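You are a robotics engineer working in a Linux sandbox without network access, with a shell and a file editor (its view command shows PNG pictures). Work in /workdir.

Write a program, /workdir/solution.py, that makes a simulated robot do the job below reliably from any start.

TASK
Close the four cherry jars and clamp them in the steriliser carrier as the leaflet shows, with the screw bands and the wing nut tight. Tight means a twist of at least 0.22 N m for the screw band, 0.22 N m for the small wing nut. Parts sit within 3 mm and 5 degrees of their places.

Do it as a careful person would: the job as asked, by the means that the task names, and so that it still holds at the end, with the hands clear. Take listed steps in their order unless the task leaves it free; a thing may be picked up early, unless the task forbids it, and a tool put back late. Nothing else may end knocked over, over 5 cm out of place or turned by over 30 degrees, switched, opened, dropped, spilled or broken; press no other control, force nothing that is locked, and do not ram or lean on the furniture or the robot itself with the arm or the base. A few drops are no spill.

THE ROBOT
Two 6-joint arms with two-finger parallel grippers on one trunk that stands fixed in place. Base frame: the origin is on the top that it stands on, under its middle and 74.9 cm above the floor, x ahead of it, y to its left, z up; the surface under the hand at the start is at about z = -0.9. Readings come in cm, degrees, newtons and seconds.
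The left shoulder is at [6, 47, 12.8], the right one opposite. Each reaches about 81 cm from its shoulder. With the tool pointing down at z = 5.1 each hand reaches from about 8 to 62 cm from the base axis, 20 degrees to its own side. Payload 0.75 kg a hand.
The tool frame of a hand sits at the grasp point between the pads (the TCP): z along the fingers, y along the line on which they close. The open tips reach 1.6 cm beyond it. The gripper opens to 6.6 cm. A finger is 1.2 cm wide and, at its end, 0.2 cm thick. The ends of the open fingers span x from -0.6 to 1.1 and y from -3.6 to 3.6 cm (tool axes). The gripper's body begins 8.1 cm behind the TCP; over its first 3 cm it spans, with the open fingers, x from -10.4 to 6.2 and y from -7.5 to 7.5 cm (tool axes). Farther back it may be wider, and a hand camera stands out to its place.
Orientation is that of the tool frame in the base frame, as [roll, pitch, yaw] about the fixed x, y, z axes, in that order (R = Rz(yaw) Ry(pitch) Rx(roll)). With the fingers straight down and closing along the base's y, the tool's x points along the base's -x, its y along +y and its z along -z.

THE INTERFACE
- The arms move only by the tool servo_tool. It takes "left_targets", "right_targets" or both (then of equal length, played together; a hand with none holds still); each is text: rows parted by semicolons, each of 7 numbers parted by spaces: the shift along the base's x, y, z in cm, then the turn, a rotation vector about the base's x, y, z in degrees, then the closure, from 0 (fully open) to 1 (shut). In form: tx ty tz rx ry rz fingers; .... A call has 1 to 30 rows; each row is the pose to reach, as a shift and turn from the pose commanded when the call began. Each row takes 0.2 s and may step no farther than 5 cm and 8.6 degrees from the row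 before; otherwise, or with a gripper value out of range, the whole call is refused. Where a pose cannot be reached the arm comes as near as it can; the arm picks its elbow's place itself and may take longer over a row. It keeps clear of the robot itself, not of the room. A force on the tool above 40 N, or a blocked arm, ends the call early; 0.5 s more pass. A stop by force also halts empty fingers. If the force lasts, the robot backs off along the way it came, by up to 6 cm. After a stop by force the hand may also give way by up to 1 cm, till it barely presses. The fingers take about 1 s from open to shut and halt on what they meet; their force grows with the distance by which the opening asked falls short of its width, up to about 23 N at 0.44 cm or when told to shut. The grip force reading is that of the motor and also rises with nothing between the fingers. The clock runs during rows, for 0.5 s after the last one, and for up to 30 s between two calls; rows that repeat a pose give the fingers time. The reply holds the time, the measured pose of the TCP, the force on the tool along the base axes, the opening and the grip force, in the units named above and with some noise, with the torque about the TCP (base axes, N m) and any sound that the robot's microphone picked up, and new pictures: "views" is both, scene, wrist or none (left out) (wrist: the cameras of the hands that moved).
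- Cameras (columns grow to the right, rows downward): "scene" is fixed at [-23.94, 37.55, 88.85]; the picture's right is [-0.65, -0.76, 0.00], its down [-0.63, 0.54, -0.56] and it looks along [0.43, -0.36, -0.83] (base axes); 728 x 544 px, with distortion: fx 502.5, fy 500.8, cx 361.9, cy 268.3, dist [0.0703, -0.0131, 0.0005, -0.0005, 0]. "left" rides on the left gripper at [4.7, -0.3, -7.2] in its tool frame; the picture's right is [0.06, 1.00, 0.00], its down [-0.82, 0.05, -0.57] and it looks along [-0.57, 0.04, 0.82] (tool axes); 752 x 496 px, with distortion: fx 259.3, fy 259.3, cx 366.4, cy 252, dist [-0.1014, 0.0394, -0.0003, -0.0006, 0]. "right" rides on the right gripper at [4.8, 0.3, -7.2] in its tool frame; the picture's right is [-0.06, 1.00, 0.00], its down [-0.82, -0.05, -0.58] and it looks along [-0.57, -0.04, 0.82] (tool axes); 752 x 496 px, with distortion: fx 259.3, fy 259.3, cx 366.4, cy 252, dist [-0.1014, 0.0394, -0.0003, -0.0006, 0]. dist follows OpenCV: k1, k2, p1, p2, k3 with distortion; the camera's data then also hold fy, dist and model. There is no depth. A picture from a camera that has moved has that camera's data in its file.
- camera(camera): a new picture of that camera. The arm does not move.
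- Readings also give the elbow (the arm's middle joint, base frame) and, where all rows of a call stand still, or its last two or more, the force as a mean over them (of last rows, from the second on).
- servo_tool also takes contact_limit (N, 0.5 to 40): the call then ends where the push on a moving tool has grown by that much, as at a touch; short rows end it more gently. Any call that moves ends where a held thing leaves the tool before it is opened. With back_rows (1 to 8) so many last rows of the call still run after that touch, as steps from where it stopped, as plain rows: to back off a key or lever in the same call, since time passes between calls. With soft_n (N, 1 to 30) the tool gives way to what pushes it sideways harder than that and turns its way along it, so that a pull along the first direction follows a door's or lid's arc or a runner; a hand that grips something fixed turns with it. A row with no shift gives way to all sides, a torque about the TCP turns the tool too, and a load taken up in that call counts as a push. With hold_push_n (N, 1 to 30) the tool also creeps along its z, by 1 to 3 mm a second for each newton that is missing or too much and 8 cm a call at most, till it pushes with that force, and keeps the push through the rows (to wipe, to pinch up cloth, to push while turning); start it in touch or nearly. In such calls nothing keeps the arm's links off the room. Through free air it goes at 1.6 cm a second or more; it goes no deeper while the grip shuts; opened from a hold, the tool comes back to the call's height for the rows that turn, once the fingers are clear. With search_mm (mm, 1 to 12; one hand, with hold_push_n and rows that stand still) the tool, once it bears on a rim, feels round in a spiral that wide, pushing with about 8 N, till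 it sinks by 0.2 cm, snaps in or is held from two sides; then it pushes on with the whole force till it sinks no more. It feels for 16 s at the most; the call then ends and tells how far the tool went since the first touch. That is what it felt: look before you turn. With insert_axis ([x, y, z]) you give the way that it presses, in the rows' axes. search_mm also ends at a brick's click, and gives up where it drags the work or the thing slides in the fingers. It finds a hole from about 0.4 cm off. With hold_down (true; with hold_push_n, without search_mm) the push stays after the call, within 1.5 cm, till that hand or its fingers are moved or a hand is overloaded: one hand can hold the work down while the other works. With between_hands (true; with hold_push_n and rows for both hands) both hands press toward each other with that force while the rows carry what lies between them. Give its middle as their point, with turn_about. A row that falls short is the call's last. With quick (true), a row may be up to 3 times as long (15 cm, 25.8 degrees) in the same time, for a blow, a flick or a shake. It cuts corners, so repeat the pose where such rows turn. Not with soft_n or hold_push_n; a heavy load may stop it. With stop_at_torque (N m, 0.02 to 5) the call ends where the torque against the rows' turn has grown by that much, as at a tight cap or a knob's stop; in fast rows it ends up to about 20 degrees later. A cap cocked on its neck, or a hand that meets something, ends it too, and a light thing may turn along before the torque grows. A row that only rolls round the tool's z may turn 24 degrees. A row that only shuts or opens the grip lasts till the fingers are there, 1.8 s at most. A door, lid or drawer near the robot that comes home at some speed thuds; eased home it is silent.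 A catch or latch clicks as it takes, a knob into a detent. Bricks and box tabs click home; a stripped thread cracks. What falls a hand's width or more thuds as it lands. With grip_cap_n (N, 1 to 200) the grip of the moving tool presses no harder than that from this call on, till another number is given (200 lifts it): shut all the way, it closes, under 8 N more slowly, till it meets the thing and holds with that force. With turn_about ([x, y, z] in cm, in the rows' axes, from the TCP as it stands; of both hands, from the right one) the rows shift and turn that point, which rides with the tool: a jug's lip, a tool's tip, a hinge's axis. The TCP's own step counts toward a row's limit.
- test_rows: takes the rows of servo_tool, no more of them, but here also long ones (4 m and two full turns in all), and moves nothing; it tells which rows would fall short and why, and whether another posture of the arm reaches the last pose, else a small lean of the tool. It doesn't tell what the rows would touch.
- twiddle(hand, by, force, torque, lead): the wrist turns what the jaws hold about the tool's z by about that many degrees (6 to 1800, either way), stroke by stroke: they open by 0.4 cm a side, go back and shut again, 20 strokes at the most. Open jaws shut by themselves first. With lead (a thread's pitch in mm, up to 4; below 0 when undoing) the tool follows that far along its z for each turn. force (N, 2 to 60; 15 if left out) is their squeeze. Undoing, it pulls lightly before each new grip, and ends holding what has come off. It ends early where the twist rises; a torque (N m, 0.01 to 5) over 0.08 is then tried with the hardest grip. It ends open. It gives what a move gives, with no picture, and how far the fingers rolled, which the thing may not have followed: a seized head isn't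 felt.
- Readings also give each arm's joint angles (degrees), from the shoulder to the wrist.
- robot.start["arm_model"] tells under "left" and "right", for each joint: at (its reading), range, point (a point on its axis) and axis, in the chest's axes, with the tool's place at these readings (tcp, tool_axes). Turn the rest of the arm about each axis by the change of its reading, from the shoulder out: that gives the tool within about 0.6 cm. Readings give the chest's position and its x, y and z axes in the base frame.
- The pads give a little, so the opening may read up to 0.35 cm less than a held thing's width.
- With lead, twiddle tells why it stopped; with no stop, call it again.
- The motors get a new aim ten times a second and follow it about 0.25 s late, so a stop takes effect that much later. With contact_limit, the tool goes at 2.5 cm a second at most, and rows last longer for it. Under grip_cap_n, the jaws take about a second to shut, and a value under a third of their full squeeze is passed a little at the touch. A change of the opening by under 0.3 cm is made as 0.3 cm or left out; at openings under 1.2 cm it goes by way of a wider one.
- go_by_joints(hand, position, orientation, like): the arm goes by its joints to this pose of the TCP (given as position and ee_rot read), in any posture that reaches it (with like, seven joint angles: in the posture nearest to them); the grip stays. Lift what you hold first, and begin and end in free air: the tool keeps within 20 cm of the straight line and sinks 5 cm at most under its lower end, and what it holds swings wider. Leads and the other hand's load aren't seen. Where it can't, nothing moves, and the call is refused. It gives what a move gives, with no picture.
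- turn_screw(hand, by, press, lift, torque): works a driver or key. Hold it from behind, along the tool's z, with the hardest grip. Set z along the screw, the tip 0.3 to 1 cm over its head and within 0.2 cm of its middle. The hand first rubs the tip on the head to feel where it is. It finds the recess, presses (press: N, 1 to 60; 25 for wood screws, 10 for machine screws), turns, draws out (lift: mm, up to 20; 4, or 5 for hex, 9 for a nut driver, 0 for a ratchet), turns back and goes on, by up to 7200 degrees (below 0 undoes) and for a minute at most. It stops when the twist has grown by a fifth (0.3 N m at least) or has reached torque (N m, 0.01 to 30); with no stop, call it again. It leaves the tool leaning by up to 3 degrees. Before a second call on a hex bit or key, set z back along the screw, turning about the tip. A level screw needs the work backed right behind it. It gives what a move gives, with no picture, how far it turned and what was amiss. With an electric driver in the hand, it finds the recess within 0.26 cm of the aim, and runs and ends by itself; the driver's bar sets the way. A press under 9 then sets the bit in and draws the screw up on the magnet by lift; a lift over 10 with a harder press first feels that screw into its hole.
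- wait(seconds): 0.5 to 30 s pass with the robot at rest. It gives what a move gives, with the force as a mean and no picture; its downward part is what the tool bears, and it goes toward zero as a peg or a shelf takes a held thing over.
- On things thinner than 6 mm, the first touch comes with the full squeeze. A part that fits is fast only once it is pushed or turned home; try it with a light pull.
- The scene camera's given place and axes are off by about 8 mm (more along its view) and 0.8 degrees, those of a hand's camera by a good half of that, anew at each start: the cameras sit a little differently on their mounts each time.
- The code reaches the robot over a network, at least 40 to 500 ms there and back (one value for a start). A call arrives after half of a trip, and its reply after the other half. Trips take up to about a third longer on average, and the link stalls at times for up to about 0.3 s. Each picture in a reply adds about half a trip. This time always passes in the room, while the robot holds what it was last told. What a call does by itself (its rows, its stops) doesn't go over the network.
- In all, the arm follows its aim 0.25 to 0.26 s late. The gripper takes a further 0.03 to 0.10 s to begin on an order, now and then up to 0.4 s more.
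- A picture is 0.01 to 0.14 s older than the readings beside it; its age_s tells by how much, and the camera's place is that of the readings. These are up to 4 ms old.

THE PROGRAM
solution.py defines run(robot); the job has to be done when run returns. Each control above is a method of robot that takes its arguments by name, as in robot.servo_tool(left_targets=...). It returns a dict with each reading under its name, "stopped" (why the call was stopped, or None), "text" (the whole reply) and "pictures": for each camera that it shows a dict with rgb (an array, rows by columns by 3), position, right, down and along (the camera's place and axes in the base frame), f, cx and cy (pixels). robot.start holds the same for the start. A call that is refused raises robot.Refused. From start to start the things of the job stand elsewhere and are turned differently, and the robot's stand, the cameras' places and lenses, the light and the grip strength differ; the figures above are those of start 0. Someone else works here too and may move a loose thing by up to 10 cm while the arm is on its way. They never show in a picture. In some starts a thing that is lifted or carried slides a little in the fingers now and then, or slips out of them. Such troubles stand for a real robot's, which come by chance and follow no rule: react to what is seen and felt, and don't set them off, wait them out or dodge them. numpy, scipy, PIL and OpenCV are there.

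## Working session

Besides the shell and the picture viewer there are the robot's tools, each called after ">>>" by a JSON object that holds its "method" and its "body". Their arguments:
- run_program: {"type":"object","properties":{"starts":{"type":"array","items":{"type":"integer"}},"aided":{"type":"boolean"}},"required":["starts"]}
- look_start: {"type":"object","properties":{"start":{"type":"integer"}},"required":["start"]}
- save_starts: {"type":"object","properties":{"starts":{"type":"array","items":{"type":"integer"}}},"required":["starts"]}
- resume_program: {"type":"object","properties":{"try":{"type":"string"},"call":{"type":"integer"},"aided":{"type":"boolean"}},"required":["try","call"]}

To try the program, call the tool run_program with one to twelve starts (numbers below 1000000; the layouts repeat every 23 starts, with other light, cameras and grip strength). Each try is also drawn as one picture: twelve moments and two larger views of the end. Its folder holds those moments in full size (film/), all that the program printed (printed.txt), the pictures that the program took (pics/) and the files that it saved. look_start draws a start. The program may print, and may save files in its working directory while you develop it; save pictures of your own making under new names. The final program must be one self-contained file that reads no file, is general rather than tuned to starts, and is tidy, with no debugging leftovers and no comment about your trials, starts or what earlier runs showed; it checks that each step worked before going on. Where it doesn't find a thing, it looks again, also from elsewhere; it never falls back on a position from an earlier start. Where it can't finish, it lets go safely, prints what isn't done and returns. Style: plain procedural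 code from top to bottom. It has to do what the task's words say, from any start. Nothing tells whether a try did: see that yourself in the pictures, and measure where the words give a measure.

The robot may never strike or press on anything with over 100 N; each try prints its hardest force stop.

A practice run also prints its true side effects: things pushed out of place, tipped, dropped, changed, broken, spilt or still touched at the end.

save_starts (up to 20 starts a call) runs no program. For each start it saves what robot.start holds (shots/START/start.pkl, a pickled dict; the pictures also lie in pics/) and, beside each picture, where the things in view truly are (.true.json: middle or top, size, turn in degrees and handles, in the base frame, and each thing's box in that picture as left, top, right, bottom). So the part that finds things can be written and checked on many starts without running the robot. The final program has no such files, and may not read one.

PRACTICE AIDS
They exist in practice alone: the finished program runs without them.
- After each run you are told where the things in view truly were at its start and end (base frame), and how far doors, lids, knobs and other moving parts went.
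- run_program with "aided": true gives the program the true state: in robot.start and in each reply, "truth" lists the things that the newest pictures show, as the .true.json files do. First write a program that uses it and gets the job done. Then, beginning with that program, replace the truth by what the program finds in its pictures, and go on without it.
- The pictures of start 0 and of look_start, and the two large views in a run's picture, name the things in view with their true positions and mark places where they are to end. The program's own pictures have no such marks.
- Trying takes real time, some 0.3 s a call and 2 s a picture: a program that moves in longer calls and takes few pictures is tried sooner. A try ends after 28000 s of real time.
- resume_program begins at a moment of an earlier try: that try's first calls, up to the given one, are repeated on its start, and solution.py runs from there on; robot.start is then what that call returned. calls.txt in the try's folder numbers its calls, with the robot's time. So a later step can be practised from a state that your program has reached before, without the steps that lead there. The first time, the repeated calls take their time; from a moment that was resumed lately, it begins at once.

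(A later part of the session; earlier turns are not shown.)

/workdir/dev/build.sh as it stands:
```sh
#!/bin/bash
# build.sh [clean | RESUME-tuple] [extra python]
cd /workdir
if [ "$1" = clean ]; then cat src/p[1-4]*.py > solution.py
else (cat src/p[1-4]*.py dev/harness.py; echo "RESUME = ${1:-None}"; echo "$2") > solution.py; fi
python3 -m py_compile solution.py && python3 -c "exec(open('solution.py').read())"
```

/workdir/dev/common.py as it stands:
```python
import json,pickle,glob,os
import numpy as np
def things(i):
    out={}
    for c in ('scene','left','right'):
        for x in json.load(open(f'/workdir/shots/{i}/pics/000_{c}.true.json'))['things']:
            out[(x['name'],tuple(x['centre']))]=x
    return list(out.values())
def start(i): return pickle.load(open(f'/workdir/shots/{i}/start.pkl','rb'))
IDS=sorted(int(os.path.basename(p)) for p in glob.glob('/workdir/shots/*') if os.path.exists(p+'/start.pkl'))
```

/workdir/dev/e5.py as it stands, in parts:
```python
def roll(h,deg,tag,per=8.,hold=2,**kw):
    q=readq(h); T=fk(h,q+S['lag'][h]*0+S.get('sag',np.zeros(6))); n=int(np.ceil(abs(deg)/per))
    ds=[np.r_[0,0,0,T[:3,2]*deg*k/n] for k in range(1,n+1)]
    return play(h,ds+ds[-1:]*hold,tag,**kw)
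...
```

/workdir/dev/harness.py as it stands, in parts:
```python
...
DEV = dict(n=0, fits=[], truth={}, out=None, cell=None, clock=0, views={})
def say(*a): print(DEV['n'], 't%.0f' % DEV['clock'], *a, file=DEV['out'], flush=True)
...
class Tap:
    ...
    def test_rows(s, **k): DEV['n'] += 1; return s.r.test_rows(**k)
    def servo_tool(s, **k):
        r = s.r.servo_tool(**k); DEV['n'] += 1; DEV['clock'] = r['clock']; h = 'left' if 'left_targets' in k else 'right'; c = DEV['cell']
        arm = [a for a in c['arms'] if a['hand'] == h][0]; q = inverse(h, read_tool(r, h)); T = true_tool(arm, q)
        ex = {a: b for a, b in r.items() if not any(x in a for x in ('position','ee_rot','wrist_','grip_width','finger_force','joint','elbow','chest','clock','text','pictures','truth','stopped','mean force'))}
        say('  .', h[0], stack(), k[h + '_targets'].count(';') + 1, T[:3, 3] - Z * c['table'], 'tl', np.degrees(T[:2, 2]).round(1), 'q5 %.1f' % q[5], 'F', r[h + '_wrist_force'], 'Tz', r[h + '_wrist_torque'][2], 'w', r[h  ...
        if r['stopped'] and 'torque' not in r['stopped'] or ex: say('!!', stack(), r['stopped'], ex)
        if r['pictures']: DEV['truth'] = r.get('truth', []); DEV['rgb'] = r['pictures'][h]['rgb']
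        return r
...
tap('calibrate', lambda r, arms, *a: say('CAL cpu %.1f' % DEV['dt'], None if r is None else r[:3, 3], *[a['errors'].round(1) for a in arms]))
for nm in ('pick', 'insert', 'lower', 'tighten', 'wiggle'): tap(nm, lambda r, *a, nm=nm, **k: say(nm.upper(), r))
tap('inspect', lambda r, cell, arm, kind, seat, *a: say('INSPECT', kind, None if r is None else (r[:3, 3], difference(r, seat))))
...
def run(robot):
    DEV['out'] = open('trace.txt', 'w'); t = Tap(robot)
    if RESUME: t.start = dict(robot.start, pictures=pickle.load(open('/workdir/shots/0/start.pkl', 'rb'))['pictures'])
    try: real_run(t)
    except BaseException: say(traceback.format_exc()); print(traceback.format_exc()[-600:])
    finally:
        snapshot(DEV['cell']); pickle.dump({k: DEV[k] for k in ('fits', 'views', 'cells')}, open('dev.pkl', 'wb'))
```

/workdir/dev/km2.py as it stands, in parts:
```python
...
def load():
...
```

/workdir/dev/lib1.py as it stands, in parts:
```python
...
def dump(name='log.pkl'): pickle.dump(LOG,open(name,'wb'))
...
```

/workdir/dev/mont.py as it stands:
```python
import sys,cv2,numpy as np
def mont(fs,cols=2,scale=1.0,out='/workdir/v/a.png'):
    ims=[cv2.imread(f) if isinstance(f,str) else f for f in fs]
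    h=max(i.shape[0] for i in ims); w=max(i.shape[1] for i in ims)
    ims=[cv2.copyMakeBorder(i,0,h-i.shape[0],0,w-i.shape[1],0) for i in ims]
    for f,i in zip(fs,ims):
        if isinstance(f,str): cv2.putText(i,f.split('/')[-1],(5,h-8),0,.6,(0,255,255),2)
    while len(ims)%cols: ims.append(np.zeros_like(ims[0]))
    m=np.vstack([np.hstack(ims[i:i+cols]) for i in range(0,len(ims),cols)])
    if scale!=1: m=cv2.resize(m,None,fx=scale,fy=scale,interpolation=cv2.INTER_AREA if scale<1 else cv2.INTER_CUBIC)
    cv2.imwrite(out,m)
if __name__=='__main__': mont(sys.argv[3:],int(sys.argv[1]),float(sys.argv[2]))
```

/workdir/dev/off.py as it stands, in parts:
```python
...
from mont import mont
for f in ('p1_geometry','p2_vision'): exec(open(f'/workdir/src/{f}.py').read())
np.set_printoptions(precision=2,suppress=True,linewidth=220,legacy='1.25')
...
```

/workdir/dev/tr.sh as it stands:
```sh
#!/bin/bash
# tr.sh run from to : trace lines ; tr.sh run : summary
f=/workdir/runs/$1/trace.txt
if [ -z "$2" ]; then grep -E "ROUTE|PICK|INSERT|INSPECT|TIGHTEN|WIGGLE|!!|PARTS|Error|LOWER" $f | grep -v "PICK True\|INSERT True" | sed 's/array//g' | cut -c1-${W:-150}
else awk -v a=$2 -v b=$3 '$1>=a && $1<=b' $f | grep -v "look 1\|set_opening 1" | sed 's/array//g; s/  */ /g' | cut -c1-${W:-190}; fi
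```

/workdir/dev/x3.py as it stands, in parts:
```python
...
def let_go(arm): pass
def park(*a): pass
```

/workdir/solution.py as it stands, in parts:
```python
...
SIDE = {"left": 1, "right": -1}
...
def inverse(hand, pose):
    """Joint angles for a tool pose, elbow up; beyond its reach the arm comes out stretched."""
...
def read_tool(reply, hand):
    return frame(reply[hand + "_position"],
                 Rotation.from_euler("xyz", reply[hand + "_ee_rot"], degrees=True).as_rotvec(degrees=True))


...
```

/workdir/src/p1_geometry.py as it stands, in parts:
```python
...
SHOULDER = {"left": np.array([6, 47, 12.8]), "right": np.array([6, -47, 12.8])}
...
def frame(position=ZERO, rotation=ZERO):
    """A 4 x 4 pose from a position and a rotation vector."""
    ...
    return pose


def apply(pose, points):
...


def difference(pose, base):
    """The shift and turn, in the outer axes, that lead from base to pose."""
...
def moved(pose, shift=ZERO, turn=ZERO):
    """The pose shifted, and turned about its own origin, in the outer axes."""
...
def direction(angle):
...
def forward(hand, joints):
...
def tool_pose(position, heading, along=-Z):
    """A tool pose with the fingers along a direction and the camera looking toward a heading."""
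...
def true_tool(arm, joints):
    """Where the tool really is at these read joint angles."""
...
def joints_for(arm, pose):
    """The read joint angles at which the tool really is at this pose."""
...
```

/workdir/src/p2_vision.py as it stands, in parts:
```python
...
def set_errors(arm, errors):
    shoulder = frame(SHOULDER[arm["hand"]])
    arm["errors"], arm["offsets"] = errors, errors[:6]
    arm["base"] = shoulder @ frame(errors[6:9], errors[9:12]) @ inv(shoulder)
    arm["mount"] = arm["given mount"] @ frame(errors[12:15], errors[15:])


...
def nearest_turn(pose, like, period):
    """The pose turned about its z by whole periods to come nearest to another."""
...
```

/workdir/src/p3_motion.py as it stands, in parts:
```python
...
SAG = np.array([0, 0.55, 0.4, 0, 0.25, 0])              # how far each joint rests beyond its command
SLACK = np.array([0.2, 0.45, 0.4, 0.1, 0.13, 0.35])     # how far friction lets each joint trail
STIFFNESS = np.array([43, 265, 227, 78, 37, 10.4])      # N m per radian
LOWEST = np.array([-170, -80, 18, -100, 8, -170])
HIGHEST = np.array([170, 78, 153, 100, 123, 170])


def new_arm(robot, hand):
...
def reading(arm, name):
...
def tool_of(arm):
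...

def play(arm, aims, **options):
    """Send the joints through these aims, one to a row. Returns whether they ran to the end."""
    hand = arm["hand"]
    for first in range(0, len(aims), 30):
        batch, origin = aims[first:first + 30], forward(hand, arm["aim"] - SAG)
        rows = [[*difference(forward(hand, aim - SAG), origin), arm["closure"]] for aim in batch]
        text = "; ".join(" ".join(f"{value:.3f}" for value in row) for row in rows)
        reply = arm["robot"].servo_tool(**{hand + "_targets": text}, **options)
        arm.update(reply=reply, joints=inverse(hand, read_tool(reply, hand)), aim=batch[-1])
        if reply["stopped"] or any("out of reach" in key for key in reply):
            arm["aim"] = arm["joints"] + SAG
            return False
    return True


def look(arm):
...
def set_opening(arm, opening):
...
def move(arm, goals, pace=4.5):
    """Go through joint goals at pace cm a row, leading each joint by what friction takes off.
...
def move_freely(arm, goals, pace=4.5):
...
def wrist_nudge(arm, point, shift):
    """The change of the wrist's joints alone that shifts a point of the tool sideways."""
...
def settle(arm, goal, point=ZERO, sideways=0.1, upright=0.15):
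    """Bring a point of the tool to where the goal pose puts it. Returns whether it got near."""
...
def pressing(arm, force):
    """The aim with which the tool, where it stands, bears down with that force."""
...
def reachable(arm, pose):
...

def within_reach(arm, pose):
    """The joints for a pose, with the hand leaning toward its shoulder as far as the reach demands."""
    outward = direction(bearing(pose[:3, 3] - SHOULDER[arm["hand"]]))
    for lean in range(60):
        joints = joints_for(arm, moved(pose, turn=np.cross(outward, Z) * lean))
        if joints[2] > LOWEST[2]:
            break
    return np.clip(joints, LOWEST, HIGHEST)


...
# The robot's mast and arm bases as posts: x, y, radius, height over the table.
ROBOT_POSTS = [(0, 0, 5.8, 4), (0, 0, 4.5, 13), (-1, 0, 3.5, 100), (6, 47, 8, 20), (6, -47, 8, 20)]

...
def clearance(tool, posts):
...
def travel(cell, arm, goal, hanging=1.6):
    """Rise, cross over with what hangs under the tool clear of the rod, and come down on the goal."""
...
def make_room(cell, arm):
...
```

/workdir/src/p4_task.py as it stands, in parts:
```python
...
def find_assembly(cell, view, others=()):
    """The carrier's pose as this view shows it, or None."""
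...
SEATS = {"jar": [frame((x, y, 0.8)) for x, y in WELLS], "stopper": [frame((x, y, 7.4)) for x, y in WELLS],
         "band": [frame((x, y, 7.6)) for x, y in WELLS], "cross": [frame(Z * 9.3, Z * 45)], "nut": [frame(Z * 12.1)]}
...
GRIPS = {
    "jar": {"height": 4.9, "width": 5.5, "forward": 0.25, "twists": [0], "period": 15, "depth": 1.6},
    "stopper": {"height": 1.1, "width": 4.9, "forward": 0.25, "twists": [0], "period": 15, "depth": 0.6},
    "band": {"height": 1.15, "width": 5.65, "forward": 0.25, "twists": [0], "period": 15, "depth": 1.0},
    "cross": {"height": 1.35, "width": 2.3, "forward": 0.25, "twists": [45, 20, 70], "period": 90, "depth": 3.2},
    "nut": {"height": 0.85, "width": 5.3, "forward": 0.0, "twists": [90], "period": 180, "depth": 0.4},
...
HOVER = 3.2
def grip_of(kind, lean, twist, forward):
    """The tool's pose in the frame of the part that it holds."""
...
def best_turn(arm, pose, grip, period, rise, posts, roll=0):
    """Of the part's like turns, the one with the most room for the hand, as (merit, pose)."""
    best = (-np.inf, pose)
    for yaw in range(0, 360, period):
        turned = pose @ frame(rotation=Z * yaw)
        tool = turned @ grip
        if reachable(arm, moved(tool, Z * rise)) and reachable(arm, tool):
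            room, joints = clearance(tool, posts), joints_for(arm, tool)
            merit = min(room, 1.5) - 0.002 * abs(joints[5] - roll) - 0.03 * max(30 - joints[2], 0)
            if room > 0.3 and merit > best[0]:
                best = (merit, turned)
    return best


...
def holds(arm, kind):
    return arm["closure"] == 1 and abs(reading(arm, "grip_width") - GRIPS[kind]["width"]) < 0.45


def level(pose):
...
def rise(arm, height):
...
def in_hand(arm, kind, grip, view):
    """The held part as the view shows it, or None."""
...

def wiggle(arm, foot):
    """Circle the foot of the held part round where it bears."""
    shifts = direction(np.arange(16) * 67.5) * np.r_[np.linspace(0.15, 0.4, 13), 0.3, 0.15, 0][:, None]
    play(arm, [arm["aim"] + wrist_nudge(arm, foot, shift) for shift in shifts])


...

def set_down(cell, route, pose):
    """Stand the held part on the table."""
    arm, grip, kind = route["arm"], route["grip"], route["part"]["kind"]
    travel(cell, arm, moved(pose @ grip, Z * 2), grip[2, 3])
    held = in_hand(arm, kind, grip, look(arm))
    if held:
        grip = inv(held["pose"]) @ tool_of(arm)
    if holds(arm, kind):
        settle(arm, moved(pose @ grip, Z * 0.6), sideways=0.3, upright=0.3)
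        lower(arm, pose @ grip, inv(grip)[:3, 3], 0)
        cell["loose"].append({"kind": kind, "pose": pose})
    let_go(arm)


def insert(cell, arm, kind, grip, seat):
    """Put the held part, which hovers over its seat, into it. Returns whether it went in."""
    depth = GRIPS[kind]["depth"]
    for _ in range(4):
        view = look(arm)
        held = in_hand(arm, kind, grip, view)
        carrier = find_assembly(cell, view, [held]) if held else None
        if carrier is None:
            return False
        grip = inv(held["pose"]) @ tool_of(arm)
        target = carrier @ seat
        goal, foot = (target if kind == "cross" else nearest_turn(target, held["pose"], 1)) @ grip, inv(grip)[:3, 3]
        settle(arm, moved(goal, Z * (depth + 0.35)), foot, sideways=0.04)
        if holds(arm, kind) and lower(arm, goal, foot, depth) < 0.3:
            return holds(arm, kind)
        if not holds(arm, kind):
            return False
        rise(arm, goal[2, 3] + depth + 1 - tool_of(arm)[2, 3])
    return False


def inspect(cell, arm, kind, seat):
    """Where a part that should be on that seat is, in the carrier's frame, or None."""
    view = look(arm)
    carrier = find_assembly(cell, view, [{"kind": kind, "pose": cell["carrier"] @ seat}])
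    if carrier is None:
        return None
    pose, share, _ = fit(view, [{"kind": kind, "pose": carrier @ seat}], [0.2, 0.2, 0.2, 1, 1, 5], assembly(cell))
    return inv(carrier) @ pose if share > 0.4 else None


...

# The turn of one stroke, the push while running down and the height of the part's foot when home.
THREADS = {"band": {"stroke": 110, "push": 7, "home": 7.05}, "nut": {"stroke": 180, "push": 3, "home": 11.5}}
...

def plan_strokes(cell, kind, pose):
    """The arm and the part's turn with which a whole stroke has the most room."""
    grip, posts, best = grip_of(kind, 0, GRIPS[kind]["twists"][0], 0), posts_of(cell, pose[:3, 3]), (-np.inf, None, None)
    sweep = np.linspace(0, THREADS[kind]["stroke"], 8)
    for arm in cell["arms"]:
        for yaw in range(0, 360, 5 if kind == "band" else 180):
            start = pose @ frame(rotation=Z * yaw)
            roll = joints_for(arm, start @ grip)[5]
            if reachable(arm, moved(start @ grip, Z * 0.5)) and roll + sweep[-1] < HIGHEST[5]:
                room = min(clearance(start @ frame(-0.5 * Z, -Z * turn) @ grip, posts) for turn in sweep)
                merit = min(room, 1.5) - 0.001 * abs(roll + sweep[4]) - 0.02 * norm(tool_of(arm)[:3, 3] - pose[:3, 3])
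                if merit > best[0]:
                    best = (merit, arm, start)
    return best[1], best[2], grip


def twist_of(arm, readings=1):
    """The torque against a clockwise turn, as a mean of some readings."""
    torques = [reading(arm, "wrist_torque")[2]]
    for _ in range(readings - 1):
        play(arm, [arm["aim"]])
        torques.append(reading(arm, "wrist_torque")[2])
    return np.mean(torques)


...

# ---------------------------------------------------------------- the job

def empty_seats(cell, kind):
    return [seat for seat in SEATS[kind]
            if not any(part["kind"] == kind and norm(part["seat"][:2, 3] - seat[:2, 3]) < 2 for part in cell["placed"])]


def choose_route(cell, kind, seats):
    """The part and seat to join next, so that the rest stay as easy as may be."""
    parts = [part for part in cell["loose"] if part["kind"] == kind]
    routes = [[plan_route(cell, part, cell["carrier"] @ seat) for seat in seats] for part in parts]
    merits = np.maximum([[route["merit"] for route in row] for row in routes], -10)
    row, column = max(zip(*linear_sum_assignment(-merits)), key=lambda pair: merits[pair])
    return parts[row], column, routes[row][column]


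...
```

```bash
cd /workdir && python3 - <<'E'
import re
def sub(s,a,b):
    assert a in s,a; return s.replace(a,b)
def between(s,a,b,new):
    i=s.index(a); j=s.index(b,i); return s[:i]+new+s[j:]
open('dev/ed.py','w').write('''def sub(s,a,b):
    assert a in s,a; return s.replace(a,b)
def between(s,a,b,new):
    i=s.index(a); j=s.index(b,i) if b else len(s); return s[:i]+new+s[j:]
N={1:'p1_geometry',2:'p2_vision',3:'p3_motion',4:'p4_task'}
def rd(i): return open(f'/workdir/src/{N[i]}.py').read()
def wr(i,s): open(f'/workdir/src/{N[i]}.py','w').write(s)
''')
exec(open('dev/ed.py').read())
s=rd(3)
s=sub(s,"SLACK = np.array([0.2, 0.45, 0.4, 0.1, 0.13, 0.35])","SLACK = np.array([0.2, 0.5, 0.42, 0.1, 0.13, 0.25])")
s=sub(s,'''        if reply["stopped"] or any("out of reach" in key for key in reply):
            arm["aim"] = arm["joints"] + SAG
''','''        if reply["stopped"] or any("out of reach" in key for key in reply):
            arm["aim"] = arm["joints"]
''')
s=sub(s,"(6, 47, 8, 20), (6, -47, 8, 20)]","(6, 47, 10, 20), (6, -47, 10, 20)]")
s=sub(s,'''def within_reach(arm, pose):''','''def falls_short(arm, pose):
    """Whether the robot says that it can't go straight to this pose."""
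    hand = arm["hand"]
    row = [*difference(forward(hand, joints_for(arm, pose) - SAG), forward(hand, arm["aim"] - SAG)), arm["closure"]]
    return any("fall short" in key for key in arm["robot"].test_rows(**{hand + "_targets": rows_text([row])}))


def within_reach(arm, pose):''')
s=sub(s,'''def play(arm, aims, **options):''','''def rows_text(rows):
    return "; ".join(" ".join(f"{value:.3f}" for value in row) for row in rows)


def play(arm, aims, **options):''')
s=sub(s,'''        text = "; ".join(" ".join(f"{value:.3f}" for value in row) for row in rows)
        reply = arm["robot"].servo_tool(**{hand + "_targets": text}, **options)''','''        reply = arm["robot"].servo_tool(**{hand + "_targets": rows_text(rows)}, **options)''')
s=sub(s,'''HIGHEST = np.array([170, 78, 153, 100, 123, 170])
''','''HIGHEST = np.array([170, 78, 153, 100, 123, 170])
ROLL = np.eye(6)[5]
''')
wr(3,s)
s=rd(4)
s=re.sub(r'"width": ([0-9.]+)',r'"widths": [\1]',s)
s=sub(s,'''"widths": [4.9]''','''"widths": [4.8]''')
s=sub(s,'''"nut": {"height": 0.85, "widths": [5.3], "forward": 0.0, "twists": [90], "period": 180, "depth": 0.4},''','''"nut": {"height": 0.9, "widths": [1.7, 5.3], "forward": 0.15, "twists": [0, 20, -20, 90], "period": 180, "depth": 0.4},''')
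s=sub(s,"0.03 * max(30 - joints[2], 0)","0.03 * max(42 - joints[2], 0)")
s=sub(s,'''abs(reading(arm, "grip_width") - GRIPS[kind]["width"]) < 0.45''','''any(abs(reading(arm, "grip_width") - width) < 0.45 for width in GRIPS[kind]["widths"])''')
s=between(s,"def wiggle(","def set_down(",'''def miss_of(arm, goal, foot):
    return apply(tool_of(arm), foot) - apply(goal, foot)


def dab(arm, goal, foot, depth, offsets):
    """Dab the held part on its seat, at each of the offsets in turn. Returns whether it went in."""
    settle(arm, moved(goal, Z * (depth + 0.9)), foot, upright=0.3)
    bias = miss_of(arm, goal, foot)
    above, below = tool_of(arm), moved(tool_of(arm), Z * (depth - 0.65 - bias[2]))
    for offset, following in zip(offsets, np.roll(offsets, -1, 0)):
        move(arm, [joints_for(arm, below) + wrist_nudge(arm, foot, offset - bias)], pace=0.3)
        miss = miss_of(arm, goal, foot)
        if miss[2] < depth - 0.3 or arm["reply"]["stopped"]:
            return not arm["reply"]["stopped"]
        bias = bias + 0.6 * (miss - offset)
        move(arm, [joints_for(arm, above) + wrist_nudge(arm, foot, following - bias)], pace=1)
    return False


def lower(arm, goal, foot):
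    """Lower the held part in short steps and press it home. Returns how far above the goal it stays."""
    gap = miss_of(arm, goal, foot)[2]
    while not arm["reply"]["stopped"]:
        if gap > 0.15:
            move(arm, [joints_for(arm, moved(tool_of(arm), -Z * min(gap + 0.1, 0.9)))], pace=0.3)
        if gap - miss_of(arm, goal, foot)[2] < 0.15:
            play(arm, np.linspace(arm["aim"], pressing(arm, 8), 4))
        before, gap = gap, miss_of(arm, goal, foot)[2]
        if before - gap < 0.1 or gap < -0.3:
            break
    return gap


''')
s=sub(s,"lower(arm, pose @ grip, inv(grip)[:3, 3], 0)","lower(arm, pose @ grip, inv(grip)[:3, 3])")
s=between(s,"def insert(","def inspect(",'''def insert(cell, arm, kind, grip, seat):
    """Put the held part, which hovers over its seat, into it. Returns whether it went in."""
    depth, dabs = GRIPS[kind]["depth"], np.arange(36)
    spiral = direction(137.5 * dabs) * 0.03 * np.sqrt(np.maximum(dabs - 2, 0))[:, None]
    for offsets in np.split(spiral, 12):
        view = look(arm)
        held = in_hand(arm, kind, grip, view)
        carrier = find_assembly(cell, view, [held]) if held else None
        if carrier is None:
            return False
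        grip = inv(held["pose"]) @ tool_of(arm)
        target = carrier @ seat
        goal, foot = (target if kind == "cross" else nearest_turn(target, held["pose"], 1)) @ grip, inv(grip)[:3, 3]
        if dab(arm, goal, foot, depth, offsets) and holds(arm, kind):
            if lower(arm, goal, foot) < 0.3:
                return True
            rise(arm, depth + 1 - miss_of(arm, goal, foot)[2])
    return False


''')
s=between(s,"# The turn of one stroke","def plan_strokes(",'''# The turn of one stroke and the height of the part's foot when home.
THREADS = {"band": {"stroke": 110, "home": 7.0}, "nut": {"stroke": 180, "home": 11.5}}
SNUG, TIGHT_ENOUGH, TIGHT = 0.1, 0.25, 0.3     # N m


''')
s=between(s,"def twist_of(","# ---------------------------------------------------------------- the job",'''def turn_by(arm, angle):
    """Roll the tool on clockwise. Returns the torque that it meets then, its own friction included."""
    play(arm, np.linspace(arm["aim"], arm["aim"] + angle * ROLL, int(np.ceil(angle / 8)) + 1)[1:])
    return reading(arm, "wrist_torque")[2]


def run_down(arm, angle, steps, friction):
    """Turn with a light push, in so many steps. Returns whether the part came snug."""
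    play(arm, [pressing(arm, 7)])
    for _ in range(steps):
        if turn_by(arm, angle / steps) > friction + SNUG and np.mean([turn_by(arm, 2) for _ in range(3)]) > friction + SNUG:
            return True
    return False


def tighten(arm, friction):
    """Twist on by small steps, bearing down ever harder so that what is below can't turn along.

    Returns the highest twist that three steps in a row have shown.
    """
    light, hard, height = pressing(arm, 7), pressing(arm, 22), tool_of(arm)[2, 3]
    twists, best = [0, 0], 0
    for step, aim in enumerate(np.linspace(light, hard, 20)):
        play(arm, [aim + 2.5 * step * ROLL])
        twists.append(reading(arm, "wrist_torque")[2] - friction)
        best = max(best, np.mean(twists[-3:]))
        if best > TIGHT or tool_of(arm)[2, 3] < height - 0.4 or (step > 8 and best < SNUG):
            break
    return best


def screw_home(cell, kind, seat, holder=None):
    """Run a band or the nut down its thread by strokes and tighten it. Returns its last seat, or None."""
    thread, frictions, twists, snug = THREADS[kind], [], [], False
    arm, pose, grip = plan_strokes(cell, kind, cell["carrier"] @ level(seat))
    if arm is None:
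        return None
    if holder is None:
        make_room(cell, arm)
        over = moved(pose @ grip, Z * HOVER)
        if norm(tool_of(arm)[:3, 3] - over[:3, 3]) > 3:
            travel(cell, arm, over)
        move_freely(arm, [within_reach(arm, over)])
        settle(arm, true_tool(arm, within_reach(arm, moved(pose @ grip, Z * 1.7))), Z * 1.6, upright=0.3)
    seat = inv(cell["carrier"]) @ pose
    for _ in range(30):
        if not holds(arm, kind):
            settle(arm, cell["carrier"] @ seat @ grip, sideways=0.2, upright=0.3)
            seen = inspect(cell, arm, kind, seat)
            if seen is None:
                return None
            seat = level(seen)
            settle(arm, cell["carrier"] @ seat @ grip @ frame(-X * (0.25 if snug else 0.1)), sideways=0.07)
            set_opening(arm, 0)
        start, friction = arm["joints"][5], np.median(frictions or [0.07])
        if snug:
            twists.append(tighten(arm, friction))
            snug = twists[-1] > SNUG
        else:
            snug = run_down(arm, thread["stroke"], 7 if seat[2, 3] - thread["home"] < 0.3 else 1, friction)
        turned = arm["joints"][5] - start
        seat = seat @ frame(rotation=-Z * turned)
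        let_go(arm)
        settle(arm, cell["carrier"] @ seat @ grip, sideways=0.15, upright=0.3)
        if twists and max(twists) > (TIGHT if len(twists) < 3 else TIGHT_ENOUGH):
            rise(arm, HOVER)
            return inspect(cell, arm, kind, seat)
        back = turned if kind == "band" else 180 * round((arm["joints"][5] + 90) / 180)
        seat = seat @ frame(rotation=Z * back)
        move_freely(arm, [arm["joints"] - back * ROLL])
        frictions.append(-reading(arm, "wrist_torque")[2])
    return None


''')
s=between(s,"def empty_seats(","def choose_route(",'''def empty_seats(cell, kind):
    """The seats that still want such a part, each moved toward the middle of what it goes on."""
    seats = []
    for seat in SEATS[kind]:
        below = [part for part in cell["placed"] if norm(part["seat"][:2, 3] - seat[:2, 3]) < 2]
        if not any(part["kind"] == kind for part in below):
            middles = [seat[:2, 3]] + [part["seat"][:2, 3] for part in below[-1:] * 2 if kind != "nut"]
            seats.append(moved(seat, np.r_[np.mean(middles, 0) - seat[:2, 3], 0]))
    return seats


''')
wr(4,s)
h=open('dev/harness.py').read()
h=sub(h,"'tighten', 'wiggle')","'tighten', 'dab', 'run_down')")
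h=sub(h,"say(nm.upper(), r)","say(nm.upper(), np.round(r, 2))")
open('dev/harness.py','w').write(h)
E
sed -i 's/WIGGLE/DAB False|RUN_DOWN True/' dev/tr.sh
dev/build.sh None "def survey(cell): raise RuntimeError('survey')"; cd dev; OMP_NUM_THREADS=1 python3 t12.py 0 1 2 3 4 6 7 8 9 10 11 12 13 14 15 16 17 18 19 20 21 22 > /tmp/t12.txt 2>&1 &
```

```text
(no output)
```

>>> {"method": "run_program", "body": {"starts": [0,1,6], "aided": true}}

```text
start 0: the program ran to its end; ended at 131 s after 63 calls; force stops 0; side effects: canner jar2 is still touched; picture: runs/020_start0/film.png
truly, at the start (base frame, cm): small cherry jar middle [27.0, 24.0, 2.7], turned -29.0 degrees; glass stopper middle [9.7, 12.1, 0.0], turned 5.0 degrees; small cherry jar middle [41.2, 42.2, 2.7], turned 117.0 degrees; glass stopper middle [51.5, -11.2, 0.0], turned 162.0 degrees; small cherry jar middle [47.1, 30.8, 2.7], turned 66.0 degrees; glass stopper middle [36.0, -15.7, 0.0], turned -10.0 degrees; small cherry jar middle [6.6, 27.0, 2.7], turned -125.0 degrees; glass stopper middle [28.6, -17.4, 0.0], turned -96.0 degrees; hold-down cross middle [48.3, 14.6, 0.2], turned -48.0 degrees; screw band middle [24.1, -40.5, -0.1], turned -132.0 degrees; screw band middle [5.9, -17.0, -0.1], turned -101.0 degrees; screw band middle [49.7, -2.3, -0.1], turned 10.0 degrees; screw band middle [40.2, -28.8, -0.1], turned -85.0 degrees; small wing nut middle [20.8, 32.8, 0.0], turned 16.0 degrees; steriliser carrier middle [27.3, 3.9, 5.3], turned -87.0 degrees; leaflet middle [72.1, 3.6, 12.3], turned -85.0 degrees
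truly, at the end (base frame, cm): small cherry jar middle [27.0, 24.0, 2.7], turned -29.0 degrees; glass stopper middle [9.7, 12.1, 0.0], turned 5.0 degrees; small cherry jar middle [41.2, 42.2, 2.7], turned 117.0 degrees; glass stopper middle [51.5, -11.2, 0.0], turned 162.0 degrees; small cherry jar middle [47.0, 30.9, 4.1], turned 66.0 degrees; glass stopper middle [36.0, -15.7, 0.0], turned -10.0 degrees; small cherry jar middle [6.6, 27.0, 2.7], turned -125.0 degrees; glass stopper middle [28.6, -17.4, 0.0], turned -96.0 degrees; hold-down cross middle [48.3, 14.6, 0.2], turned -48.0 degrees; screw band middle [24.1, -40.5, -0.1], turned -132.0 degrees; screw band middle [5.9, -17.0, -0.1], turned -101.0 degrees; screw band middle [49.7, -2.3, -0.1], turned 10.0 degrees; screw band middle [40.2, -28.8, -0.1], turned -85.0 degrees; small wing nut middle [20.8, 32.8, 0.0], turned 16.0 degrees; steriliser carrier middle [27.3, 3.9, 5.3], turned -87.0 degrees; leaflet middle [72.1, 3.6, 12.3], turned -85.0 degrees
nc(a, 'round', decimals=decimals, out=out)
    return _wrapit(obj, method, *args, **kwds)
    result = getattr(arr, method)(*args, **kwds)
numpy._core._exceptions._UFuncOutputCastingError: Cannot cast ufunc 'multiply' output from dtype('float64') to dtype('bool') with casting rule 'same_kind'

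start 1: the program ran to its end; ended at 145 s after 59 calls; force stops 0; side effects: canner jar1 is still touched; picture: runs/020_start1/film.png
truly, at the start (base frame, cm): small cherry jar middle [43.1, 3.7, 3.1], turned -80.0 degrees; glass stopper middle [13.5, -10.2, 0.4], turned 57.0 degrees; small cherry jar middle [9.0, 26.5, 3.1], turned 171.0 degrees; glass stopper middle [10.0, -21.4, 0.4], turned 178.0 degrees; small cherry jar middle [-3.8, 30.2, 3.1], turned -119.0 degrees; glass stopper middle [43.2, -6.3, 0.4], turned -124.0 degrees; small cherry jar middle [25.6, 35.5, 3.1], turned -57.0 degrees; glass stopper middle [34.1, -29.2, 0.4], turned -107.0 degrees; hold-down cross middle [45.0, 21.7, 0.6], turned -90.0 degrees; screw band middle [17.2, -37.1, 0.3], turned 7.0 degrees; screw band middle [32.4, -8.8, 0.3], turned 83.0 degrees; screw band middle [24.0, -11.5, 0.3], turned -11.0 degrees; screw band middle [33.1, -20.4, 0.3], turned -3.0 degrees; small wing nut middle [20.9, 21.8, 0.4], turned -151.0 degrees; steriliser carrier middle [24.0, 6.2, 5.7], turned -85.0 degrees; leaflet middle [68.4, 6.8, 12.7], turned -80.0 degrees
truly, at the end (base frame, cm): small cherry jar middle [43.1, 3.7, 3.1], turned -80.0 degrees; glass stopper middle [13.5, -10.2, 0.4], turned 57.0 degrees; small cherry jar middle [8.8, 26.7, 4.9], turned 170.0 degrees; glass stopper middle [10.0, -21.4, 0.4], turned 178.0 degrees; small cherry jar middle [-3.8, 30.2, 3.1], turned -119.0 degrees; glass stopper middle [43.2, -6.3, 0.4], turned -124.0 degrees; small cherry jar middle [25.6, 35.5, 3.1], turned -57.0 degrees; glass stopper middle [34.1, -29.2, 0.4], turned -107.0 degrees; hold-down cross middle [45.0, 21.7, 0.6], turned -90.0 degrees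; screw band middle [17.2, -37.1, 0.3], turned 7.0 degrees; screw band middle [32.4, -8.8, 0.3], turned 83.0 degrees; screw band middle [24.0, -11.5, 0.3], turned -11.0 degrees; screw band middle [33.1, -20.4, 0.3], turned -3.0 degrees; small wing nut middle [20.9, 21.8, 0.4], turned -151.0 degrees; steriliser carrier middle [24.0, 6.2, 5.7], turned -85.0 degrees
nc(a, 'round', decimals=decimals, out=out)
    return _wrapit(obj, method, *args, **kwds)
    result = getattr(arr, method)(*args, **kwds)
numpy._core._exceptions._UFuncOutputCastingError: Cannot cast ufunc 'multiply' output from dtype('float64') to dtype('bool') with casting rule 'same_kind'

start 6: the program ran to its end; ended at 144 s after 60 calls; force stops 0; side effects: canner jar3 is still touched; picture: runs/020_start6/film.png
truly, at the start (base frame, cm): small cherry jar middle [8.2, 7.9, 3.5], turned 7.0 degrees; glass stopper middle [8.4, -24.7, 0.9], turned 72.0 degrees; small cherry jar middle [23.8, 41.7, 3.5], turned -26.0 degrees; glass stopper middle [38.8, -30.7, 0.9], turned 35.0 degrees; small cherry jar middle [30.9, 29.5, 3.5], turned -175.0 degrees; glass stopper middle [44.7, -3.0, 0.9], turned -90.0 degrees; small cherry jar middle [9.1, 22.2, 3.5], turned -107.0 degrees; glass stopper middle [2.1, -14.2, 0.9], turned -12.0 degrees; hold-down cross middle [39.2, 44.4, 1.0], turned -22.0 degrees; screw band middle [48.2, -18.7, 0.7], turned 63.0 degrees; screw band middle [20.2, -24.6, 0.7], turned -15.0 degrees; screw band middle [26.5, -14.5, 0.7], turned 71.0 degrees; screw band middle [47.5, 9.0, 0.7], turned -44.0 degrees; small wing nut middle [33.9, 21.7, 0.8], turned 23.0 degrees; steriliser carrier middle [29.7, 6.9, 6.2], turned -96.0 degrees; leaflet middle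 [70.3, 15.3, 13.2], turned -99.0 degrees
truly, at the end (base frame, cm): small cherry jar middle [8.2, 7.9, 3.5], turned 7.0 degrees; glass stopper middle [8.4, -24.7, 0.9], turned 72.0 degrees; small cherry jar middle [23.8, 41.7, 3.5], turned -26.0 degrees; glass stopper middle [38.8, -30.7, 0.9], turned 35.0 degrees; small cherry jar middle [30.9, 29.5, 3.5], turned -175.0 degrees; glass stopper middle [44.7, -3.0, 0.9], turned -90.0 degrees; small cherry jar middle [9.0, 22.5, 5.4], turned -107.0 degrees; glass stopper middle [2.1, -14.2, 0.9], turned -12.0 degrees; hold-down cross middle [39.2, 44.4, 1.0], turned -22.0 degrees; screw band middle [48.2, -18.7, 0.7], turned 63.0 degrees; screw band middle [20.2, -24.6, 0.7], turned -15.0 degrees; screw band middle [26.5, -14.5, 0.7], turned 71.0 degrees; screw band middle [47.5, 9.0, 0.7], turned -44.0 degrees; small wing nut middle [33.9, 21.7, 0.8], turned 23.0 degrees; steriliser carrier middle [29.7, 6.9, 6.2], turned -96.0 degrees
nc(a, 'round', decimals=decimals, out=out)
    return _wrapit(obj, method, *args, **kwds)
    result = getattr(arr, method)(*args, **kwds)
numpy._core._exceptions._UFuncOutputCastingError: Cannot cast ufunc 'multiply' output from dtype('float64') to dtype('bool') with casting rule 'same_kind'
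```

```bash
cd /workdir && sed -i 's/np.round(r, 2))/"%.2f" % r if isinstance(r, float) else r)/' dev/harness.py && cat > dev/smoke.py <<'E'
"""runs solution.py against an ideal arm with stubbed vision, to catch plain errors"""
import os,sys; os.chdir('/tmp'); sys.path.insert(0,'/workdir/dev')
from common import things,start
KIND={'small cherry jar':'jar','glass stopper':'stopper','hold-down cross':'cross','screw band':'band','small wing nut':'nut','steriliser carrier':'carrier','leaflet':'leaflet'}
src=open('/workdir/solution.py').read(); main,_,har=src.partition('# ================= development harness'); exec(main)
st=int(sys.argv[1]); th=things(st); z0=th[0]['foot_top_z'][0]; S={'kind':'jar'}; rng=np.random.default_rng(st); PF=float(sys.argv[2]) if len(sys.argv)>2 else 0
P=[(KIND[t['name']],frame([*t['centre'][:2],z0],Z*t['yaw'])) for t in th]; P=[(k,p@frame(rotation=Z*90)@frame(-9.65*X) if k=='leaflet' else p) for k,p in P]
def fit(view,parts,*a,**k): return parts[0]['pose'],float(rng.random()>PF),np.eye(6)
def spot(kind,*a,**k): return [(.9,p) for k,p in P if k==kind]
def calibrate(arms,views,carrier): return carrier
_fa=fit_all
def fit_all(cell,kind): S['kind']=kind; _fa(cell,kind)
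class R:
    Refused=ValueError
    def __init__(s): s.start=start(st); s.r=dict(s.start); s.T={h:read_tool(s.start,h) for h in SIDE}; s.n=0
    def test_rows(s,**k): return {}
    def servo_tool(s,**k):
        s.n+=1
        for h in SIDE:
            if h+'_targets' in k:
                rows=np.array([r.split() for r in k[h+'_targets'].split(';')],float); Ts=[s.T[h]]+[moved(s.T[h],r[:3],r[3:6]) for r in rows]
                for a,b in zip(Ts,Ts[1:]):
                    d=difference(a,b); assert norm(d[:3])<5 and norm(d[3:])<8.6,d
                s.T[h]=Ts[-1]; T=forward(h,inverse(h,Ts[-1])+SAG); c=rows[-1,6]
                s.r=dict(s.r,**{h+'_position':T[:3,3],h+'_ee_rot':Rotation.from_matrix(T[:3,:3]).as_euler('xyz',degrees=True),h+'_grip_width':max(6.6*(1-c),GRIPS[S['kind']]['widths'][0]),h+'_wrist_torque':[0,0,(.5 if rng.random()<.8 else 0)*c]},stopped=None,clock=s.r['clock']+.2*len(rows)+.6)
        return s.r
if har: exec('#'+har)
r=R(); run(r); print(r.n,'calls',r.r['clock'])
E
dev/build.sh None "def survey(cell): raise RuntimeError('survey')"; time OMP_NUM_THREADS=1 python3 dev/smoke.py 0; cat /tmp/t12.txt
```

```text
Not done: survey
97 calls 142.39999999999975
0  | l0(3.0) l0(3.0) l0(2.9) l0(2.7)  | r0(3.0) l0(2.9) r0(2.9) r8(2.4)  | r0(3.0) r0(2.9) r8(2.4) r16(1.9)  | l0(2.3)  | l0(2.7)  27s
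1  | l0(3.0) l0(2.9) l0(2.9) l8(2.4)  | r0(3.0) r0(2.9) l8(2.6) r8(2.2)  | r0(3.0) r0(2.8) l16(2.3) RELAY[ 17.2 -37.1]>None  | l0(2.3)  | l0(2.3)  70s
2  | l0(3.0) l0(2.9) l16(2.2) r24(1.8)  | r0(3.0) r8(2.6) l24(2.0) l24(1.6)  | r0(3.0) r0(2.4) r16(2.0) r24(1.3)  | l0(2.3)  | l0(3.0)  74s
3  | l0(3.0) l0(2.9) l0(2.9) r8(2.3)  | r0(3.0) r0(2.9) r8(2.5) r16(2.2)  | r0(3.0) r0(2.9) r8(2.4) r16(2.1)  | l0(2.1)  | RELAY[ 8.1 30.4]>[12.  0.] l8(0.4)  14s
real	0m5.672s
user	0m5.422s
sys	0m0.174s
```

```bash
cd /workdir && grep -v "   \. " /tmp/trace.txt | tail -8 | cut -c1-150; grep "   \. " /tmp/trace.txt | tail -16 | head -9 | cut -c1-150; cat > dev/x4.py <<'E'
def get_bearings(cell):
    DEV['cell'] = cell; arm = cell['arms'][0]; park(cell, cell['arms'][1]); out = []
    for rel in (0, 30, 60, 90, 120, 150, 165, -30, -60, -90, -120, -150):
        travel(cell, arm, tool_pose(SHOULDER['right'] + direction(45) * 24 + Z * 3, 45 - rel))
        for lean in (-16, -8, 0, 8, 16, 24, 32):
            line = ''
            for r in (13, 14, 15, 16, 17, 18, 20):
                pose = frame((*(SHOULDER['right'] + direction(45) * r)[:2], -0.6), Z * (45 - rel)) @ grip_of('band', lean, 0, 0.25)
                row = [*difference(forward('right', joints_for(arm, pose) - SAG), forward('right', arm['aim'] - SAG)), 0]
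                t = ' '.join(v for k, v in arm['robot'].test_rows(right_targets=rows_text([row])).items() if 'short' in k)
                out.append((rel, lean, r, pose, t))
    pickle.dump(out, open('self.pkl', 'wb'))
    raise RuntimeError('x')
E
dev/build.sh None "$(cat dev/x4.py)"; python3 dev/smoke.py 0
```

```text
90 t135 PICK False
91 t136 !! let_go None {'arm_model': {'left': {'at': [53.38, 22.92, 0.0, 63.88, 0.08, 94.56, 52.84], 'range': [[-175.0, 175.0], [-104.0, 70.0], [0.0, 
92 t137 !! let_go>set_opening None {'arm_model': {'left': {'at': [53.38, 22.92, 0.0, 63.88, 0.08, 94.56, 52.84], 'range': [[-175.0, 175.0], [-104.0, 7
93 t137 !! let_go>set_opening None {'arm_model': {'left': {'at': [53.38, 22.92, 0.0, 63.88, 0.08, 94.56, 52.84], 'range': [[-175.0, 175.0], [-104.0, 7
94 t138 !! let_go None {'arm_model': {'left': {'at': [53.38, 22.92, 0.0, 63.88, 0.08, 94.56, 52.84], 'range': [[-175.0, 175.0], [-104.0, 70.0], [0.0, 
95 t139 !! let_go>set_opening None {'arm_model': {'left': {'at': [53.38, 22.92, 0.0, 63.88, 0.08, 94.56, 52.84], 'range': [[-175.0, 175.0], [-104.0, 7
96 t140 !! let_go>set_opening None {'arm_model': {'left': {'at': [53.38, 22.92, 0.0, 63.88, 0.08, 94.56, 52.84], 'range': [[-175.0, 175.0], [-104.0, 7
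97 t142 !! park>travel None {'arm_model': {'left': {'at': [53.38, 22.92, 0.0, 63.88, 0.08, 94.56, 52.84], 'range': [[-175.0, 175.0], [-104.0, 70.0], [
82 t126   . l pick>close_in>settle 3 [27.63 23.59  6.6 ] tl [ 0.8 -0.9] q5 -3.6 F [0.6, -1.1, 0.6] Tz 0.0 w 6.6 0.2  {'arm_model': {'left': {'at': [53
83 t127   . l pick>close_in>settle 3 [26.7  24.06  5.2 ] tl [-1.  1.] q5 -3.3 F [0.6, -1.1, 0.6] Tz 0.0 w 6.6 0.2  {'arm_model': {'left': {'at': [53.3
84 t129   . l pick>close_in>settle 3 [27.62 23.59  6.59] tl [ 0.8 -0.9] q5 -3.6 F [0.6, -1.1, 0.6] Tz 0.0 w 6.6 0.2  {'arm_model': {'left': {'at': [53
85 t130   . l pick>close_in>settle 3 [26.7  24.05  5.2 ] tl [-1.   0.9] q5 -3.2 F [0.6, -1.1, 0.6] Tz 0.0 w 6.6 0.2  {'arm_model': {'left': {'at': [53
86 t131   . l pick>close_in>settle 3 [27.63 23.58  6.59] tl [ 0.9 -0.9] q5 -3.6 F [0.6, -1.1, 0.6] Tz 0.0 w 6.6 0.2  {'arm_model': {'left': {'at': [53
87 t132   . l pick>close_in>settle 3 [26.71 24.05  5.2 ] tl [-0.9  0.9] q5 -3.3 F [0.6, -1.1, 0.6] Tz 0.0 w 6.6 0.2  {'arm_model': {'left': {'at': [53
88 t133   . l pick>let_go 1 [26.87 23.92  5.43] tl [-0.7  0.5] q5 -3.0 F [0.6, -1.1, 0.6] Tz 0.0 w 6.6 0.2  {'arm_model': {'left': {'at': [53.38, 22.9
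89 t134   . l pick>let_go>set_opening 2 [27.02 23.79  5.66] tl [-0.4  0.1] q5 -2.8 F [0.6, -1.1, 0.6] Tz 0.0 w 6.6 0.2  {'arm_model': {'left': {'at': 
90 t135   . l pick>let_go>set_opening 1 [27.02 23.79  5.66] tl [-0.4  0.1] q5 -2.8 F [0.6, -1.1, 0.6] Tz 0.0 w 6.6 0.2  {'arm_model': {'left': {'at': 
Not done: x
20 calls 35.80000000000002
```

>>> {"method": "run_program", "body": {"starts": [0], "aided": true}}

```text
start 0: the program ran to its end; ended at 83 s after 608 calls; force stops 0; side effects: none; picture: runs/021_start0/film.png
truly, at the start (base frame, cm): small cherry jar middle [27.0, 24.0, 2.7], turned -29.0 degrees; glass stopper middle [9.7, 12.1, 0.0], turned 5.0 degrees; small cherry jar middle [41.2, 42.2, 2.7], turned 117.0 degrees; glass stopper middle [51.5, -11.2, 0.0], turned 162.0 degrees; small cherry jar middle [47.1, 30.8, 2.7], turned 66.0 degrees; glass stopper middle [36.0, -15.7, 0.0], turned -10.0 degrees; small cherry jar middle [6.6, 27.0, 2.7], turned -125.0 degrees; glass stopper middle [28.6, -17.4, 0.0], turned -96.0 degrees; hold-down cross middle [48.3, 14.6, 0.2], turned -48.0 degrees; screw band middle [24.1, -40.5, -0.1], turned -132.0 degrees; screw band middle [5.9, -17.0, -0.1], turned -101.0 degrees; screw band middle [49.7, -2.3, -0.1], turned 10.0 degrees; screw band middle [40.2, -28.8, -0.1], turned -85.0 degrees; small wing nut middle [20.8, 32.8, 0.0], turned 16.0 degrees; steriliser carrier middle [27.3, 3.9, 5.3], turned -87.0 degrees; leaflet middle [72.1, 3.6, 12.3], turned -85.0 degrees
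truly, at the end (base frame, cm): small cherry jar middle [27.0, 24.0, 2.7], turned -29.0 degrees; glass stopper middle [9.7, 12.1, 0.0], turned 5.0 degrees; small cherry jar middle [41.2, 42.2, 2.7], turned 117.0 degrees; glass stopper middle [51.5, -11.2, 0.0], turned 162.0 degrees; small cherry jar middle [47.1, 30.8, 2.7], turned 66.0 degrees; glass stopper middle [36.0, -15.7, 0.0], turned -10.0 degrees; small cherry jar middle [6.6, 27.0, 2.7], turned -125.0 degrees; glass stopper middle [28.6, -17.4, 0.0], turned -96.0 degrees; hold-down cross middle [48.3, 14.6, 0.2], turned -48.0 degrees; screw band middle [24.1, -40.5, -0.1], turned -132.0 degrees; screw band middle [5.9, -17.0, -0.1], turned -101.0 degrees; screw band middle [49.7, -2.3, -0.1], turned 10.0 degrees; screw band middle [40.2, -28.8, -0.1], turned -85.0 degrees; small wing nut middle [20.8, 32.8, 0.0], turned 16.0 degrees
Not done: x
```

```bash
cd /workdir/dev && cat > t16.py <<'E'
from off import *
import re
for f in ('p3_motion','p4_task'): exec(open(f'/workdir/src/{f}.py').read())
O=pickle.load(open('/workdir/runs/021_start0/self.pkl','rb')); arm={'hand':'right','given mount':np.eye(4)}; set_errors(arm,np.zeros(18)); L={}
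for rel,lean,r,pose,t in O:
    c='.' if not t else 'B' if 'body' in t else re.search(r'joint (\d)',t).group(1) if 'joint' in t else '?'
    m='j' if not reachable(arm,pose) else 'c' if clearance(pose,np.array(ROBOT_POSTS))<0.3 else '.'
    e=L.setdefault(rel,{}).setdefault(lean,['','']); e[0]+=c; e[1]+=m
for rel,d in L.items(): print('%4d'%rel,'  '.join('|'.join(e) for e in d.values()))
print({re.sub(r'[\d.]+','',t) for *_,t in O})
E
python3 t16.py
```

```text
   0 .......|cc.....  .......|cccc...  B......|ccccc..  B......|jcccc..  BBBBBB.|jjjjjc.  BBBBBBB|jjjjjjj  BBBBBBB|jjjjjjj
  30 B......|ccc....  BB.....|ccccc..  BBB....|cccccc.  BBBB...|jccccc.  BBBBB..|jjjjccc  BBBBBB.|jjjjjjc  BBBBBB.|jjjjjjj
  60 BBBB...|cccccc.  BBBBB..|cccccc.  BBBBB..|cccccc.  BBBBB..|ccccccc  BBBBBB.|jcccccc  BBBBBB.|jjccccc  BBBBBBB|jjccccc
  90 BBBBB..|ccccc..  BBBBB..|ccccc..  BBBBB..|ccccc..  BBBBB..|ccccc..  BBBBB..|ccccc..  BBBBB..|ccccc..  BBBBB..|ccccc..
 120 BBBBBB.|jcccccc  BBBBBB.|cccccc.  BBBBB..|cccccc.  BBBBB..|cccccc.  BBBB...|ccccc..  BBB....|cccc...  BB.....|ccc....
 150 BBBBBBB|jjjjccc  BBBB...|jcccccc  BBB....|ccccccc  BB.....|ccccccc  B......|cccccc.  .......|ccccc..  .......|ccc....
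 165 BBBBBBB|jjjjjcc  BBBBB..|jjccccc  BBB....|ccccccc  .......|ccccccc  .......|jjjjjjj  .......|jjjjjjj  .......|jjjjjjj
 -30 .......|ccc....  B......|ccccc..  BB.....|cccccc.  BBB....|jccccc.  BBBBBB.|jjjjccc  BBBBBB.|jjjjjjc  BBBBBB.|jjjjjjj
 -60 BBBB...|cccccc.  BBBB...|cccccc.  BBBBB..|cccccc.  BBBBBB.|ccccccc  BBBBBB.|jcccccc  BBBBBBB|jjccccc  BBBBBBB|jjccccc
 -90 BBBBB..|ccccc..  BBBBB..|ccccc..  BBBBB..|ccccc..  BBBBB..|ccccc..  BBBBB..|ccccc..  BBBBB..|ccccc..  BBBBB..|ccccc..
-120 BBBBBB.|jcccccc  BBBBBB.|cccccc.  BBBBB..|cccccc.  BBBBB..|cccccc.  BBBB...|ccccc..  BBBB...|cccc...  BBB....|ccc....
-150 BBBBBBB|jjjjccc  BBBBB..|jcccccc  BBBB...|ccccccc  BBB....|ccccccc  BB.....|cccccc.  B......|ccccc..  .......|ccc....
{'', "row  (row : the arm would meet the robot's body; short by  cm and  degrees; no clear posture reaches the last pose from here; it does with the tool turned by [-, , -] degrees about the base axes)", "row  (row : the arm would meet the robot's body; short by  cm and  degrees; no clear posture reaches the last pose from here; it does with the tool turned by [, , -] degrees about the base axes)", "row  (row : the arm would meet the robot's body; short by  cm and  degrees; no clear posture reaches the last pose from here; it does with the tool turned by [-, , ] degrees about the base axes)", "row  (row : the arm would meet the robot's body; short by  cm and  degrees; no clear posture reaches the last pose from here; it does with the tool turned by [-, -, ] degrees about the base axes)", "row  (row : the arm would meet the robot's body; short by  cm and  degrees; no clear posture reaches the last pose from here; it does with the tool turned by [, , ] degrees about the base axes)", "row  (row : the arm would meet the robot's body; short by  cm and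  degrees; no clear posture reaches the last pose from here)", "row  (row : the arm would meet the robot's body; short by  cm and  degrees; no clear posture reaches the last pose from here; it does with the tool turned by [-, -, -] degrees about the base axes)"}
```

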